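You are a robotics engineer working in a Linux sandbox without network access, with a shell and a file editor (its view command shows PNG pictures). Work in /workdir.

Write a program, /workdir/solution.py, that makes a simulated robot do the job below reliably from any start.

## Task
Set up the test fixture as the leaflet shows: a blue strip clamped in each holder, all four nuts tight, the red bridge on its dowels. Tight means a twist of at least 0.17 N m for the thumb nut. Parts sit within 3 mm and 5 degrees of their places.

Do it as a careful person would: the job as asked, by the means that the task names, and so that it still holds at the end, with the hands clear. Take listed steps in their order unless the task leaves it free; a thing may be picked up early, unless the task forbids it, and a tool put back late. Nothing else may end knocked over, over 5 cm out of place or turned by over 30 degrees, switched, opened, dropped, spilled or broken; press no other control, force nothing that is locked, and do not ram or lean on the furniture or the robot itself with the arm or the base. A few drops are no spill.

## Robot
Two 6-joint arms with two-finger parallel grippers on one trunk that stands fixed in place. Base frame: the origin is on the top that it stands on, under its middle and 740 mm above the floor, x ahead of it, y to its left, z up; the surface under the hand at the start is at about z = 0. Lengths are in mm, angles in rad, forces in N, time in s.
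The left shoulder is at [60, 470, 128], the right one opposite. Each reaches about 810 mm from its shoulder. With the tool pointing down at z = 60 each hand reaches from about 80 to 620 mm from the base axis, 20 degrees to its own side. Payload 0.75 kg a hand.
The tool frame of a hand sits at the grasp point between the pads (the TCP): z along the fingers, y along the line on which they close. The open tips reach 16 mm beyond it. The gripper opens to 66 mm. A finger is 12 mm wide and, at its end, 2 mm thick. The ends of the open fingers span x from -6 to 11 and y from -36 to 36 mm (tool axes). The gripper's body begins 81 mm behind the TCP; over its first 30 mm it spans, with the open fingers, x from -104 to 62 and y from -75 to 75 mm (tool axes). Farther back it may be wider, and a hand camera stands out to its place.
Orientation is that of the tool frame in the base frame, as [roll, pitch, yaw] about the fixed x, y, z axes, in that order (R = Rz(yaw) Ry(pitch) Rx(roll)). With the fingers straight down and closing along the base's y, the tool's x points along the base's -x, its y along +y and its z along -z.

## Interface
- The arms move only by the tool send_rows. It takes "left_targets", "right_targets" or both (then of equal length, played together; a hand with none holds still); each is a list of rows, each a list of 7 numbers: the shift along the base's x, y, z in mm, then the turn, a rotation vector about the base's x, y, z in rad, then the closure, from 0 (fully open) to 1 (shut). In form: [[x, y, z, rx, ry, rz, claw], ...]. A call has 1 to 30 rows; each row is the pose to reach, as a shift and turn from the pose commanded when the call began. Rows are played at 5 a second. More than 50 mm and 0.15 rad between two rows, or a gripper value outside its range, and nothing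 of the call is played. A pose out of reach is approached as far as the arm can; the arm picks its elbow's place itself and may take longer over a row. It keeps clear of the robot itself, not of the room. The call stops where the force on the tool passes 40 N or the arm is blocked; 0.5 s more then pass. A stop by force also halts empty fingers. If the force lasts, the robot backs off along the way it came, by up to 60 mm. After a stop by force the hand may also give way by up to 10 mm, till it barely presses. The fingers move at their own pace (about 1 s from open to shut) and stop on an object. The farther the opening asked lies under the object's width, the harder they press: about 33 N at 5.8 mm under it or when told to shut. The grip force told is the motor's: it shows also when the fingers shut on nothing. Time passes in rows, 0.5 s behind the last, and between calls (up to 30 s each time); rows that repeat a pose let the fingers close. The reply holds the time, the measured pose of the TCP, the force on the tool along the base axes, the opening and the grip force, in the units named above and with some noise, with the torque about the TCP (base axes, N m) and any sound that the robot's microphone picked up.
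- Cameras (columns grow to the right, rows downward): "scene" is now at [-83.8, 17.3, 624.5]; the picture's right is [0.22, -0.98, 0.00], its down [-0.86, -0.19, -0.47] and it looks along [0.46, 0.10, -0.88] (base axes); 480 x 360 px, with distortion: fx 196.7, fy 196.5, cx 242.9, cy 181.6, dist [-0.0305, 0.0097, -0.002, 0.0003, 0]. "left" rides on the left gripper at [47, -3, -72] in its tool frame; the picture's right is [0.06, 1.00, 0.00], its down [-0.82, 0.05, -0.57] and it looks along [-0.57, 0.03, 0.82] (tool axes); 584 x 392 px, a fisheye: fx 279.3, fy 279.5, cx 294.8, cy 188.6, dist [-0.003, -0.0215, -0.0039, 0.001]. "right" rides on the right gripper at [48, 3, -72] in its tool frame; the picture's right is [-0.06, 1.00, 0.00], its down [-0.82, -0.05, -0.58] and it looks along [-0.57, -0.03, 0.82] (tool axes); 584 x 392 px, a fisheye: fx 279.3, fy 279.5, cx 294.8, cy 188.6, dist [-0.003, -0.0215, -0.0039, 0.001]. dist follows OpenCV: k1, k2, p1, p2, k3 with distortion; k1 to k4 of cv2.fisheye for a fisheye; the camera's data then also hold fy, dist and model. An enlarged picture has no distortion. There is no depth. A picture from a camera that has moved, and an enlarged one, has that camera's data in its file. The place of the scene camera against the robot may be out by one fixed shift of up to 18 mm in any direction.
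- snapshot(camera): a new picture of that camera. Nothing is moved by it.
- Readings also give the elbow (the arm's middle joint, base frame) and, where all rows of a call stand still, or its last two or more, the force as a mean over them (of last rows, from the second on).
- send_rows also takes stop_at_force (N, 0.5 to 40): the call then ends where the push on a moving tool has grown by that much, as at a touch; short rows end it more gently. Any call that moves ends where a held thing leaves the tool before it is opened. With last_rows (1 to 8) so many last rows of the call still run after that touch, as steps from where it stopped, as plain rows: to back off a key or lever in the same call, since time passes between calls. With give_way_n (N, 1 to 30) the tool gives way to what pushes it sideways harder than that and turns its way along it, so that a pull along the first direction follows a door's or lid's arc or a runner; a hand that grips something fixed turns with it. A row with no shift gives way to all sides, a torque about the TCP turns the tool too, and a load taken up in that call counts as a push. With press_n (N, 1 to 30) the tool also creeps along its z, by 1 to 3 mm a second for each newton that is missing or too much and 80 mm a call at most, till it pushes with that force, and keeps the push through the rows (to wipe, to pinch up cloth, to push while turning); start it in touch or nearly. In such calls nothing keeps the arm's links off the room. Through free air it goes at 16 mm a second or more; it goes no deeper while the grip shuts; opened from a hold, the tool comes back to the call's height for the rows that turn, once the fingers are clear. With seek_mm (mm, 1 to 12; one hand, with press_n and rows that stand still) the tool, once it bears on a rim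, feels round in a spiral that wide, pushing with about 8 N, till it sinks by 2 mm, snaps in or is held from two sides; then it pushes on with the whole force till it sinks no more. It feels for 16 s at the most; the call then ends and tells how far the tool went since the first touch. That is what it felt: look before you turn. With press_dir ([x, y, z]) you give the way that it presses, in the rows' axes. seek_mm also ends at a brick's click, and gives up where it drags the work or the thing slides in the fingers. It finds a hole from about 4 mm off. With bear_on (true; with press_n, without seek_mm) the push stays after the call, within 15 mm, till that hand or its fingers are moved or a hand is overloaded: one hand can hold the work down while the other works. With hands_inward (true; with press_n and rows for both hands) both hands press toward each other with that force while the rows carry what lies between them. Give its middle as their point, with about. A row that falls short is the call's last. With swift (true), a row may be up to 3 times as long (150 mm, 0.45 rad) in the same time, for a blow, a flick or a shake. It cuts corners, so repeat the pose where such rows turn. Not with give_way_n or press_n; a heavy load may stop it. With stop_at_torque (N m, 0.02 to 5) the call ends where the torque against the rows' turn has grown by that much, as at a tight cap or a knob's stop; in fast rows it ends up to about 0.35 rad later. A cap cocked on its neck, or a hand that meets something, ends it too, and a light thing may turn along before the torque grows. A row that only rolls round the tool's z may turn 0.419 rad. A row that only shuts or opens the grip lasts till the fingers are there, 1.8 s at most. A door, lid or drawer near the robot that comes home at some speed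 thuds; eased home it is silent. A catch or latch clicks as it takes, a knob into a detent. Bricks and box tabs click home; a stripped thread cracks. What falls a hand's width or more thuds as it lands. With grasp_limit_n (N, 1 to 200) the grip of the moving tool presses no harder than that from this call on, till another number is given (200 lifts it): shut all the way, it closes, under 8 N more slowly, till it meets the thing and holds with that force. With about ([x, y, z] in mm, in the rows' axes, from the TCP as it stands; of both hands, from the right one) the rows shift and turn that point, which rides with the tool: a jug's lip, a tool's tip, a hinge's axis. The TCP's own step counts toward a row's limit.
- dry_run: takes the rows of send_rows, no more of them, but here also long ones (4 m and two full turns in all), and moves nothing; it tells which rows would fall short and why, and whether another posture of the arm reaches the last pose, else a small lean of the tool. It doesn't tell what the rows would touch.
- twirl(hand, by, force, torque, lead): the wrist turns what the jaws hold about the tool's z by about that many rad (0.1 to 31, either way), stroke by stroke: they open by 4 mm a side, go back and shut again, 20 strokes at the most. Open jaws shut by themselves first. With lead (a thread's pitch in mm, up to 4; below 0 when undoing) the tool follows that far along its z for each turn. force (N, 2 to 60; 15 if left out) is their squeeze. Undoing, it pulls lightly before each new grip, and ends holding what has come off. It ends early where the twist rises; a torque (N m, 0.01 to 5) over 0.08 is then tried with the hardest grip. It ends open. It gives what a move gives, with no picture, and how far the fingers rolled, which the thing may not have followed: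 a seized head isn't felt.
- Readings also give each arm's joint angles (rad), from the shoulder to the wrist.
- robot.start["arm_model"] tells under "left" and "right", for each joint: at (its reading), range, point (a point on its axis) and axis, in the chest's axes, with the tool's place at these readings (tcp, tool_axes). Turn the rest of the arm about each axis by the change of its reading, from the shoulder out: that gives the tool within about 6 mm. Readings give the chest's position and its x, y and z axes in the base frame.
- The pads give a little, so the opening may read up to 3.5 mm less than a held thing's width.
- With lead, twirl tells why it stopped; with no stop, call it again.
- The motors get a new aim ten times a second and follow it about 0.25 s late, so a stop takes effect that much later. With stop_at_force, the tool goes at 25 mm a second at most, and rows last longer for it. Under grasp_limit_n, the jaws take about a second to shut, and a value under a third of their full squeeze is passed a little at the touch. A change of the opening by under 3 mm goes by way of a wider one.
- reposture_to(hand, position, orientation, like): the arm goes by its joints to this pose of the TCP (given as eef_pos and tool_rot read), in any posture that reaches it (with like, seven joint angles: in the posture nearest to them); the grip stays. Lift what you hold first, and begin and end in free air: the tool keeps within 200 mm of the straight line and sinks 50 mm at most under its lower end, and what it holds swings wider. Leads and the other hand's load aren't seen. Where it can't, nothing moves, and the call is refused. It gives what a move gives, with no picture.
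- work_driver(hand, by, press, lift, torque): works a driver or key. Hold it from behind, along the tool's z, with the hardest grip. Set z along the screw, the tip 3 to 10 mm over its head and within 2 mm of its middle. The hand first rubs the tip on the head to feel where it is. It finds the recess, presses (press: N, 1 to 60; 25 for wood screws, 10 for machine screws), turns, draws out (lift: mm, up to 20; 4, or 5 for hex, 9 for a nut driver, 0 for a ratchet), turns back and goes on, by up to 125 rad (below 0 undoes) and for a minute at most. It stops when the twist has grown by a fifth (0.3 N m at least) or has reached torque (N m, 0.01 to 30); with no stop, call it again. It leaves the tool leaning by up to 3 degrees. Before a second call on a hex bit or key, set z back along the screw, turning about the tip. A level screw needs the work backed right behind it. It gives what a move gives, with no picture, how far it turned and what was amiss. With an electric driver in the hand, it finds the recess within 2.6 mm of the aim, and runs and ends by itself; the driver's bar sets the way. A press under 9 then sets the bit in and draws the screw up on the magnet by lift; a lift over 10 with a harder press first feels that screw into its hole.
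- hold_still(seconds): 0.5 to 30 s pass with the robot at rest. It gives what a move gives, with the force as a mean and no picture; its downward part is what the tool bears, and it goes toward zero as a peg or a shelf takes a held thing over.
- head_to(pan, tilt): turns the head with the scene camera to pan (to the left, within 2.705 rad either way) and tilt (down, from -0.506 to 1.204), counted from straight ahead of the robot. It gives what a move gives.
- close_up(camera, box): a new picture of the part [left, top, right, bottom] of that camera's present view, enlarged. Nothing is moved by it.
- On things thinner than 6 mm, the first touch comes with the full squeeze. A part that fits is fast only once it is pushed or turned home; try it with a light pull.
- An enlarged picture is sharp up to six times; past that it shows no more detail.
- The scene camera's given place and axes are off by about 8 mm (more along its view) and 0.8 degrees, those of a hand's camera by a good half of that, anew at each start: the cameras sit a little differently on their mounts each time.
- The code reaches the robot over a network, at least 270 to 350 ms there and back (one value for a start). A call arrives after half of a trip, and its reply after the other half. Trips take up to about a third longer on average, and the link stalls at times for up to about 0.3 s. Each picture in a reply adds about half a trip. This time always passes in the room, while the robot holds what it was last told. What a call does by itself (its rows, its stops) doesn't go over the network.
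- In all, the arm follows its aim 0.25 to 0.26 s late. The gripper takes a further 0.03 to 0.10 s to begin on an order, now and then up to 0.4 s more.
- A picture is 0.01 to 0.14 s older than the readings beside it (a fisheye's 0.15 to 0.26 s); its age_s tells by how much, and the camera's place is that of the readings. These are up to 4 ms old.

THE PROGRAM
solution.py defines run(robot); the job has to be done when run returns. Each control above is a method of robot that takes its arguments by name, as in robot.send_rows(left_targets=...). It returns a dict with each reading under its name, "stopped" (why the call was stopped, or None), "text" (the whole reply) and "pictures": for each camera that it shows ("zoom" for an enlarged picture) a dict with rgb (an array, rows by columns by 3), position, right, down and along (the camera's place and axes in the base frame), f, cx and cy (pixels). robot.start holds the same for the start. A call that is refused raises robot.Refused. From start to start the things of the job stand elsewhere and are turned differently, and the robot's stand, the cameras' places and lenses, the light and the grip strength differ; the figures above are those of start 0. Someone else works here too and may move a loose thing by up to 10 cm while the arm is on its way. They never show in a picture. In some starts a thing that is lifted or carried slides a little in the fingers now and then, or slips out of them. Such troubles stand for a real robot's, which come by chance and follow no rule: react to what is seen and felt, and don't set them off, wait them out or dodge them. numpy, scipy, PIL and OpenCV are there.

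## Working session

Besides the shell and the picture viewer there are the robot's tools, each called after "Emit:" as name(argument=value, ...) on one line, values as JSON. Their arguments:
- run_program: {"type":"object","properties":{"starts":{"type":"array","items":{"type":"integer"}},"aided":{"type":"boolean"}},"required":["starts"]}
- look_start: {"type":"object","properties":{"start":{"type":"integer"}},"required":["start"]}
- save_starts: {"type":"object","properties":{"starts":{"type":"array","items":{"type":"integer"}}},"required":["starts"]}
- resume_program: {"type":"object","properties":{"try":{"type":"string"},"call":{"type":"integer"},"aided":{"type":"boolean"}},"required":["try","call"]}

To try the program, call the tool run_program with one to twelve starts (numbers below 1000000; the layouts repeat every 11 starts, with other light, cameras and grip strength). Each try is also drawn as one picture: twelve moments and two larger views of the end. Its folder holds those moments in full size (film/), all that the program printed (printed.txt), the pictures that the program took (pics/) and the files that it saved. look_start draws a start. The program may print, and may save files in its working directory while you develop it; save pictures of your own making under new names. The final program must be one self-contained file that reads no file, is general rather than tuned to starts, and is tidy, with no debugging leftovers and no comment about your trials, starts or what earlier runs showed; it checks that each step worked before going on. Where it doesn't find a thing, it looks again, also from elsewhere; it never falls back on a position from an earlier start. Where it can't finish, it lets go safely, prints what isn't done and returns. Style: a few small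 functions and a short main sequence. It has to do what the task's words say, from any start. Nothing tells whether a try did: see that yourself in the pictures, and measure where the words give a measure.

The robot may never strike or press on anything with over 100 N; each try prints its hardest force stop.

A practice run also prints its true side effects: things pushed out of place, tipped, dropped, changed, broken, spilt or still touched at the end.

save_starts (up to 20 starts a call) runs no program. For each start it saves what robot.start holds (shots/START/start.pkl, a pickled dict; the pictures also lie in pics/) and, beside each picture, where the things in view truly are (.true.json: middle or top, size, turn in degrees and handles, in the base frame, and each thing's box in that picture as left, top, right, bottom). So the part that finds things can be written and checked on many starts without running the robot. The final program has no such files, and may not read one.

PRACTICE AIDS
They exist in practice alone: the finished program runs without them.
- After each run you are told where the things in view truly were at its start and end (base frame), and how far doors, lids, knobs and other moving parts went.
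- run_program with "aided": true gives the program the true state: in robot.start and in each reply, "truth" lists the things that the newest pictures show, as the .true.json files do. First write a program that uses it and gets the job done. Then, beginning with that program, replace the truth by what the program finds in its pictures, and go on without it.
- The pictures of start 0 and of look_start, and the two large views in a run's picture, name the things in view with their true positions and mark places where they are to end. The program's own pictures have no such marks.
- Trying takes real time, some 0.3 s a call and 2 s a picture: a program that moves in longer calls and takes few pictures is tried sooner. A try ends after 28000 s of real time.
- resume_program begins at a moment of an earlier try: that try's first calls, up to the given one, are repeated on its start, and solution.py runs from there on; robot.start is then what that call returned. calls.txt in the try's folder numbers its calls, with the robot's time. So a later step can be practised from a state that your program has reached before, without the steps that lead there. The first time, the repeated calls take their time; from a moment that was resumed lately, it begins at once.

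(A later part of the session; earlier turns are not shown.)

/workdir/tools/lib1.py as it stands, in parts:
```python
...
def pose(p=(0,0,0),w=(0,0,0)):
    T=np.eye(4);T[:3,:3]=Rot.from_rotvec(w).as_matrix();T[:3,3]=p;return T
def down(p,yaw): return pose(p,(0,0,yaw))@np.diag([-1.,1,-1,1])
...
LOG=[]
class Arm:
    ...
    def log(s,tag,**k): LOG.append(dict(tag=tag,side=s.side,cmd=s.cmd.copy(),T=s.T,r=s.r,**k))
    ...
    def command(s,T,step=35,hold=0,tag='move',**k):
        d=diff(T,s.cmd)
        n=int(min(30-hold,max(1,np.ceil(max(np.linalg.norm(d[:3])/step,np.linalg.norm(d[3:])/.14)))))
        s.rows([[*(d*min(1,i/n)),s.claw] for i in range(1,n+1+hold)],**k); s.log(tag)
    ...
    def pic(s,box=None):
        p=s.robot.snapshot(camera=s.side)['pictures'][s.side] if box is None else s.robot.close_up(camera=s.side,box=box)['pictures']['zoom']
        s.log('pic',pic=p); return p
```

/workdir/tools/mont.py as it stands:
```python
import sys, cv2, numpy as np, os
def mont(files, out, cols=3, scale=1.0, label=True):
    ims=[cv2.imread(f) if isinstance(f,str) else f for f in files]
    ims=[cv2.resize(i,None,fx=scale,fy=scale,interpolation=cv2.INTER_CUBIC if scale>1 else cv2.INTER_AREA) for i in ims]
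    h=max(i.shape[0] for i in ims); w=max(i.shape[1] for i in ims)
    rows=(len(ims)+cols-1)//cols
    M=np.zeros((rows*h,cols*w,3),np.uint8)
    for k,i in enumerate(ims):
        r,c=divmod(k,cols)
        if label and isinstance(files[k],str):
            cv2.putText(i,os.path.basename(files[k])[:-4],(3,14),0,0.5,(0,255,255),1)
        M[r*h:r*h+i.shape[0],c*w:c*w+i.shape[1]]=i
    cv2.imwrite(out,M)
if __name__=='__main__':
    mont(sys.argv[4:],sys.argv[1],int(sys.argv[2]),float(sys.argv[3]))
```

View /workdir/tmp/a.png

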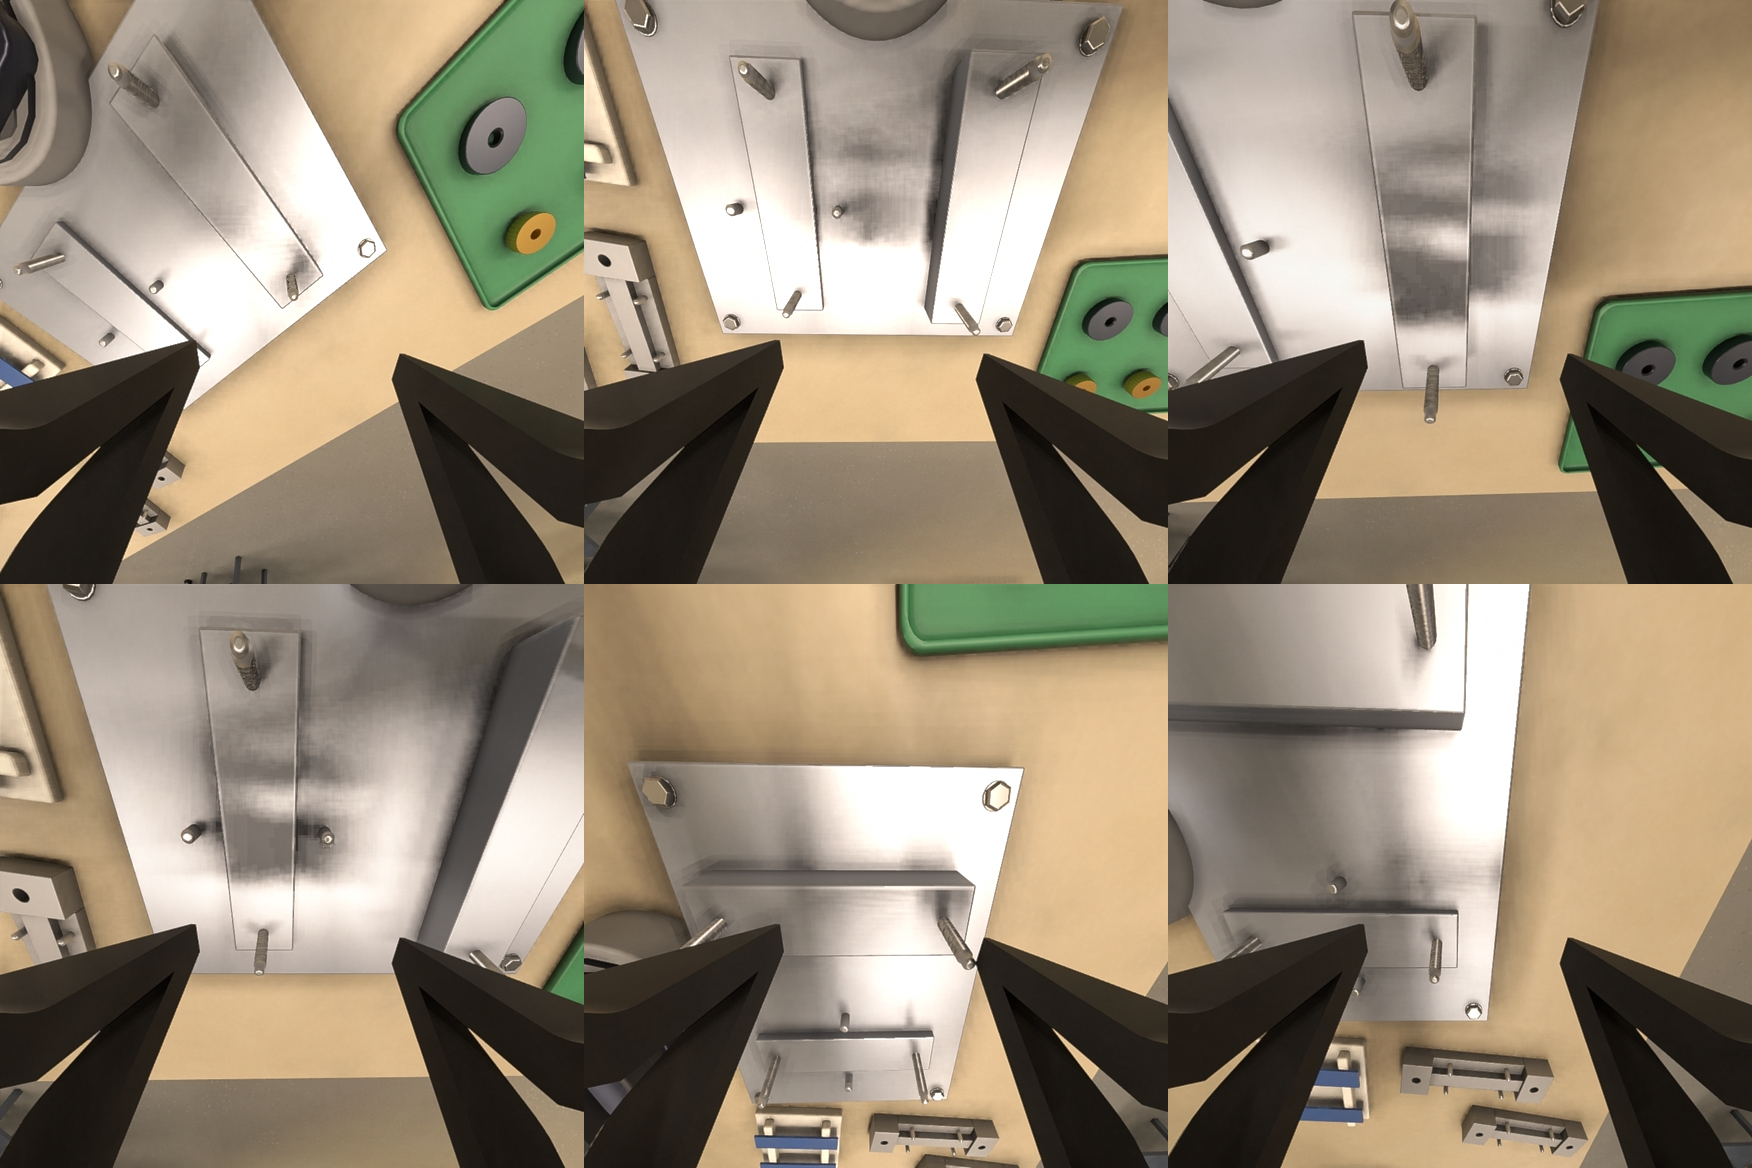

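```bash
cd /workdir; cat > tools/ba0.py <<'EOF'
import sys; sys.path.insert(0,'tools')
from lib1 import *
import json
from scipy.optimize import least_squares
L=[l['pic'] for l in pickle.load(open('runs/004_start1/log.pkl','rb'))['log'] if l['tag']=='pic']
sc=json.load(open('runs/002_start0/pics/006_zoom.json'))
names=dict(px=80,py=110,pz=10,ax=62,ay=15,ly=50,hy=-50,lz=15,hz=35,sx=50,sh=45,dy=29,dz=22,dx=0)
def pt(n,g):
    k,a,b=n
    if k=='P':return [a*g['px'],b*g['py'],g['pz']]
    if k=='L':return [a*g['ax'],g['ly']+b*g['ay'],g['lz']]
    if k=='H':return [a*g['ax'],g['hy']+b*g['ay'],g['hz']]
    if k=='S':return [a*g['sx'],g['ly'] if b>0 else g['hy'],(g['lz'] if b>0 else g['hz'])+g['sh']]
    if k=='D':return [g['dx'],g['ly']+b*g['dy'],g['dz']]
O0={('P',1,1):(175,45),('P',1,-1):(643,135),('P',-1,-1):(604,489),('P',-1,1):(80,375),('L',1,1):(258,98),('L',1,-1):(325,111),('L',-1,-1):(269,357),('L',-1,1):(196,342),('H',1,1):(486,123),('H',1,-1):(557,137),('H',-1,-1):(521,399),('H',-1,1):(441,382),('S',1,1):(285,92),('S',-1,1):(234,299),('S',1,-1):(530,120),('S',-1,-1):(494,339),('D',0,1):(197,203),('D',0,-1):(328,230)}
O0={k:np.array(v)/1.6 for k,v in O0.items()}
O3={('P',1,-1):(539,6),('P',-1,-1):(427,335),('P',-1,1):(138,333),('L',1,1):(146,56),('L',1,-1):(216,58),('L',-1,-1):(238,310),('L',-1,1):(194,309),('H',1,1):(387,51),('H',1,-1):(467,54),('H',-1,-1):(394,324),('H',-1,1):(347,323),('S',1,1):(159,66),('S',-1,1):(203,314),('S',1,-1):(460,61),('S',-1,-1):(392,331),('D',0,1):(148,209),('D',0,-1):(253,211)}
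O13={('P',1,-1):(630-584,762-584),('P',-1,-1):(1023-584,768-584),('P',-1,1):(946-584,1102-584),('H',-1,-1):(975-584,886-584),('H',1,-1):(684-584,884-584),('S',-1,-1):(970-584,964-584),('S',-1,1):(926-584,1101-584),('S',1,1):(762-584,1104-584),('L',-1,-1):(934-584,1036-584),('L',1,-1):(758-584,1040-584),('D',0,-1):(845-584,1029-584)}
O1={('P',-1,-1):(386,250),('H',1,-1):(156,35),('H',1,1):(109,101),('H',-1,-1):(322,276),('H',-1,1):(282,309),('S',1,-1):(115,69),('S',-1,-1):(294,296),('S',1,1):(18,270),('L',1,-1):(59,223),('L',-1,-1):(209,357),('D',0,-1):(154,289),('D',0,1):(104,342)}
views=[(sc,O0,pose([130,30,0])),(L[3],O3,pose([130,10,0],[0,0,np.pi])),(L[13],O13,pose([130,10,0],[0,0,np.pi])),(L[1],O1,pose([130,10,0],[0,0,np.pi]))]
def camT(c):
    T=np.eye(4);T[:3,:3]=np.c_[c['right'],c['down'],c['along']];T[:3,3]=c['position'];return T
K=list(names)
def res(x):
    g=dict(zip(K,x));r=[(g['pz']-10)*10,(g['sx']-50)*100]
    for i,(c,O,T) in enumerate(views):
        d=x[len(K)+6*i:][:6];M=np.linalg.inv(camT(c))@T@pose(d[:3],d[3:])
        for n,uv in O.items():
            p=M@np.r_[pt(n,g),1]; r+=list(c['f']*p[:2]/p[2]+[c['cx'],c['cy']]-uv)
    return r
s=least_squares(res,np.r_[list(names.values()),np.zeros(24)],loss='soft_l1')
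print(dict(zip(K,s.x.round(1).tolist())),np.std(s.fun));print(s.x[len(K):].reshape(-1,6)*[1,1,1,57,57,57])
EOF
python3 tools/ba0.py
cat tools/lib1.py - > solution.py <<'EOF'
import cv2
def box(c,P,h):
    v=np.array(P)-c['position']; v=np.array([v@c['right'],v@c['down'],v@c['along']]); r=np.hypot(*v[:2]); u=v[:2]/r*np.arctan2(r,v[2])*c['f']+[c['cx'],c['cy']]
    return [float(x) for x in (max(0,u[0]-h),max(0,u[1]-h),min(583,u[0]+h),min(391,u[1]+h))]
def run(robot):
  try:
    a=Arm(robot,'left')
    a.command(down([250,300,200],-.7))
    a.command(down([60,250,110],-1.4),hold=2); a.pic([110,0,480,260])
    a.command(down([60,300,70],-1.4),hold=2); a.pic([110,0,480,260]); a.pic([130,100,460,380])
    a.command(down([46,222,90],.17),hold=2); a.pic([110,0,480,260]); a.pic([190,0,400,200])
    a.command(down([140,260,90],-2.6),hold=2); c=a.pic(); a.pic(box(c,[46,222,10],90))
    a.command(down([160,260,90],0),hold=2); c=a.pic(); a.pic(box(c,[233,278,10],100))
    a.command(down([232,253,90],0),hold=2); a.pic([110,0,480,260])
    a.command(down([232,350,70],-1.57),hold=2); c=a.pic(); a.pic(box(c,[233,278,10],100))
    a.command(down([200,160,90],-1.57),hold=2); c=a.pic(); a.pic(box(c,[195,85,40],70))
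    a.command(down([150,170,70],-1.57),hold=2); c=a.pic(); a.pic(box(c,[145,115,15],50))
    a.command(down([250,300,200],-.7))
    a=Arm(robot,'right')
    a.command(down([250,-300,200],.7))
    a.command(down([262,-155,110],1.5),hold=2); a.pic([110,0,480,260])
    a.command(down([180,-155,80],0),hold=2); c=a.pic(); a.pic(box(c,[262,-155,22],90))
    a.command(down([108,-205,80],1.4),hold=2); a.pic([110,0,480,260]); a.pic([190,0,400,200])
    a.command(down([42,-199,80],1.6),hold=2); a.pic([110,0,480,260]); a.pic([190,0,400,200])
  finally:
    pickle.dump(dict(start=robot.start,log=LOG),open('log.pkl','wb'))
EOF
```

```text
{'px': 84.1, 'py': 117.2, 'pz': 10.0, 'ax': 61.1, 'ay': 16.6, 'ly': 51.9, 'hy': -57.5, 'lz': 17.1, 'hz': 39.8, 'sx': 50.0, 'sh': 38.6, 'dy': 30.6, 'dz': 22.5, 'dx': 0.2} 0.8014460592140725
[[ -2.59   6.15 -10.2   -0.18  -0.01   0.57]
 [ 19.24   8.8   10.05   0.77  -2.35   1.88]
 [ 11.    10.59   9.53   1.33  -1.75   2.77]
 [ 15.13  10.84  10.69   1.06  -1.84   2.22]]
```

Emit:
run_program(starts=[4], aided=true)

```text
start 4: the program ran to its end; ended at 57 s after 39 calls; force stops 0; side effects: none; picture: runs/005_start4/film.png
truly, at the start (base frame, mm): strip holder middle [46.0, 222.0, 11.0], turned -80.0 degrees; test strip middle [233.0, 303.0, 21.0], turned -91.0 degrees; clamp disc middle [113.0, -145.0, 9.0], turned -95.0 degrees; clamp disc middle [108.0, -205.0, 9.0], turned -95.0 degrees; strip holder middle [73.0, 308.0, 11.0], turned -92.0 degrees; test strip middle [232.0, 253.0, 21.0], turned -91.0 degrees; clamp disc middle [103.0, -265.0, 9.0], turned -95.0 degrees; clamp disc middle [99.0, -324.0, 9.0], turned -95.0 degrees; shadow bridge middle [262.0, -155.0, 23.0], turned -95.0 degrees; thumb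 nut middle [47.0, -140.0, 12.0], turned -95.0 degrees; thumb nut middle [42.0, -199.0, 12.0], turned -95.0 degrees; thumb nut middle [38.0, -259.0, 12.0], turned -95.0 degrees; thumb nut middle [33.0, -319.0, 12.0], turned -95.0 degrees; strip rest middle [233.0, 278.0, 10.0], turned -91.0 degrees; strip carton middle [540.0, 560.0, 23.0], turned -83.0 degrees; clamp tray middle [74.0, -232.0, 5.0], turned -95.0 degrees
truly, at the end (base frame, mm): strip holder middle [46.0, 222.0, 11.0], turned -80.0 degrees; test strip middle [233.0, 303.0, 21.0], turned -91.0 degrees; clamp disc middle [113.0, -145.0, 9.0], turned -95.0 degrees; clamp disc middle [108.0, -205.0, 9.0], turned -95.0 degrees; strip holder middle [73.0, 308.0, 11.0], turned -92.0 degrees; test strip middle [232.0, 253.0, 21.0], turned -91.0 degrees; clamp disc middle [103.0, -265.0, 9.0], turned -95.0 degrees; clamp disc middle [99.0, -324.0, 9.0], turned -95.0 degrees; shadow bridge middle [262.0, -155.0, 23.0], turned -95.0 degrees; thumb nut middle [47.0, -140.0, 12.0], turned -95.0 degrees; thumb nut middle [42.0, -199.0, 12.0], turned -95.0 degrees; thumb nut middle [38.0, -259.0, 12.0], turned -95.0 degrees; thumb nut middle [33.0, -319.0, 12.0], turned -95.0 degrees; clamp tray middle [74.0, -232.0, 5.0], turned -95.0 degrees; strip rest middle [233.0, 278.0, 10.0], turned -91.0 degrees; leaflet middle [440.0, -1.0, 133.0], turned -87.0 degrees
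```

```bash
cd /workdir; F=($(ls runs/005_start4/pics/*zoom.png)); echo ${#F[@]}; python3 tools/mont.py tmp/a.png 3 1 ${F[@]:1:6};  python3 tools/mont.py tmp/b.png 3 1 ${F[7]} ${F[8]} ${F[9]} ${F[10]} ${F[11]} ${F[12]} ${F[13]} ${F[14]} ${F[16]}
```

```text
17
```

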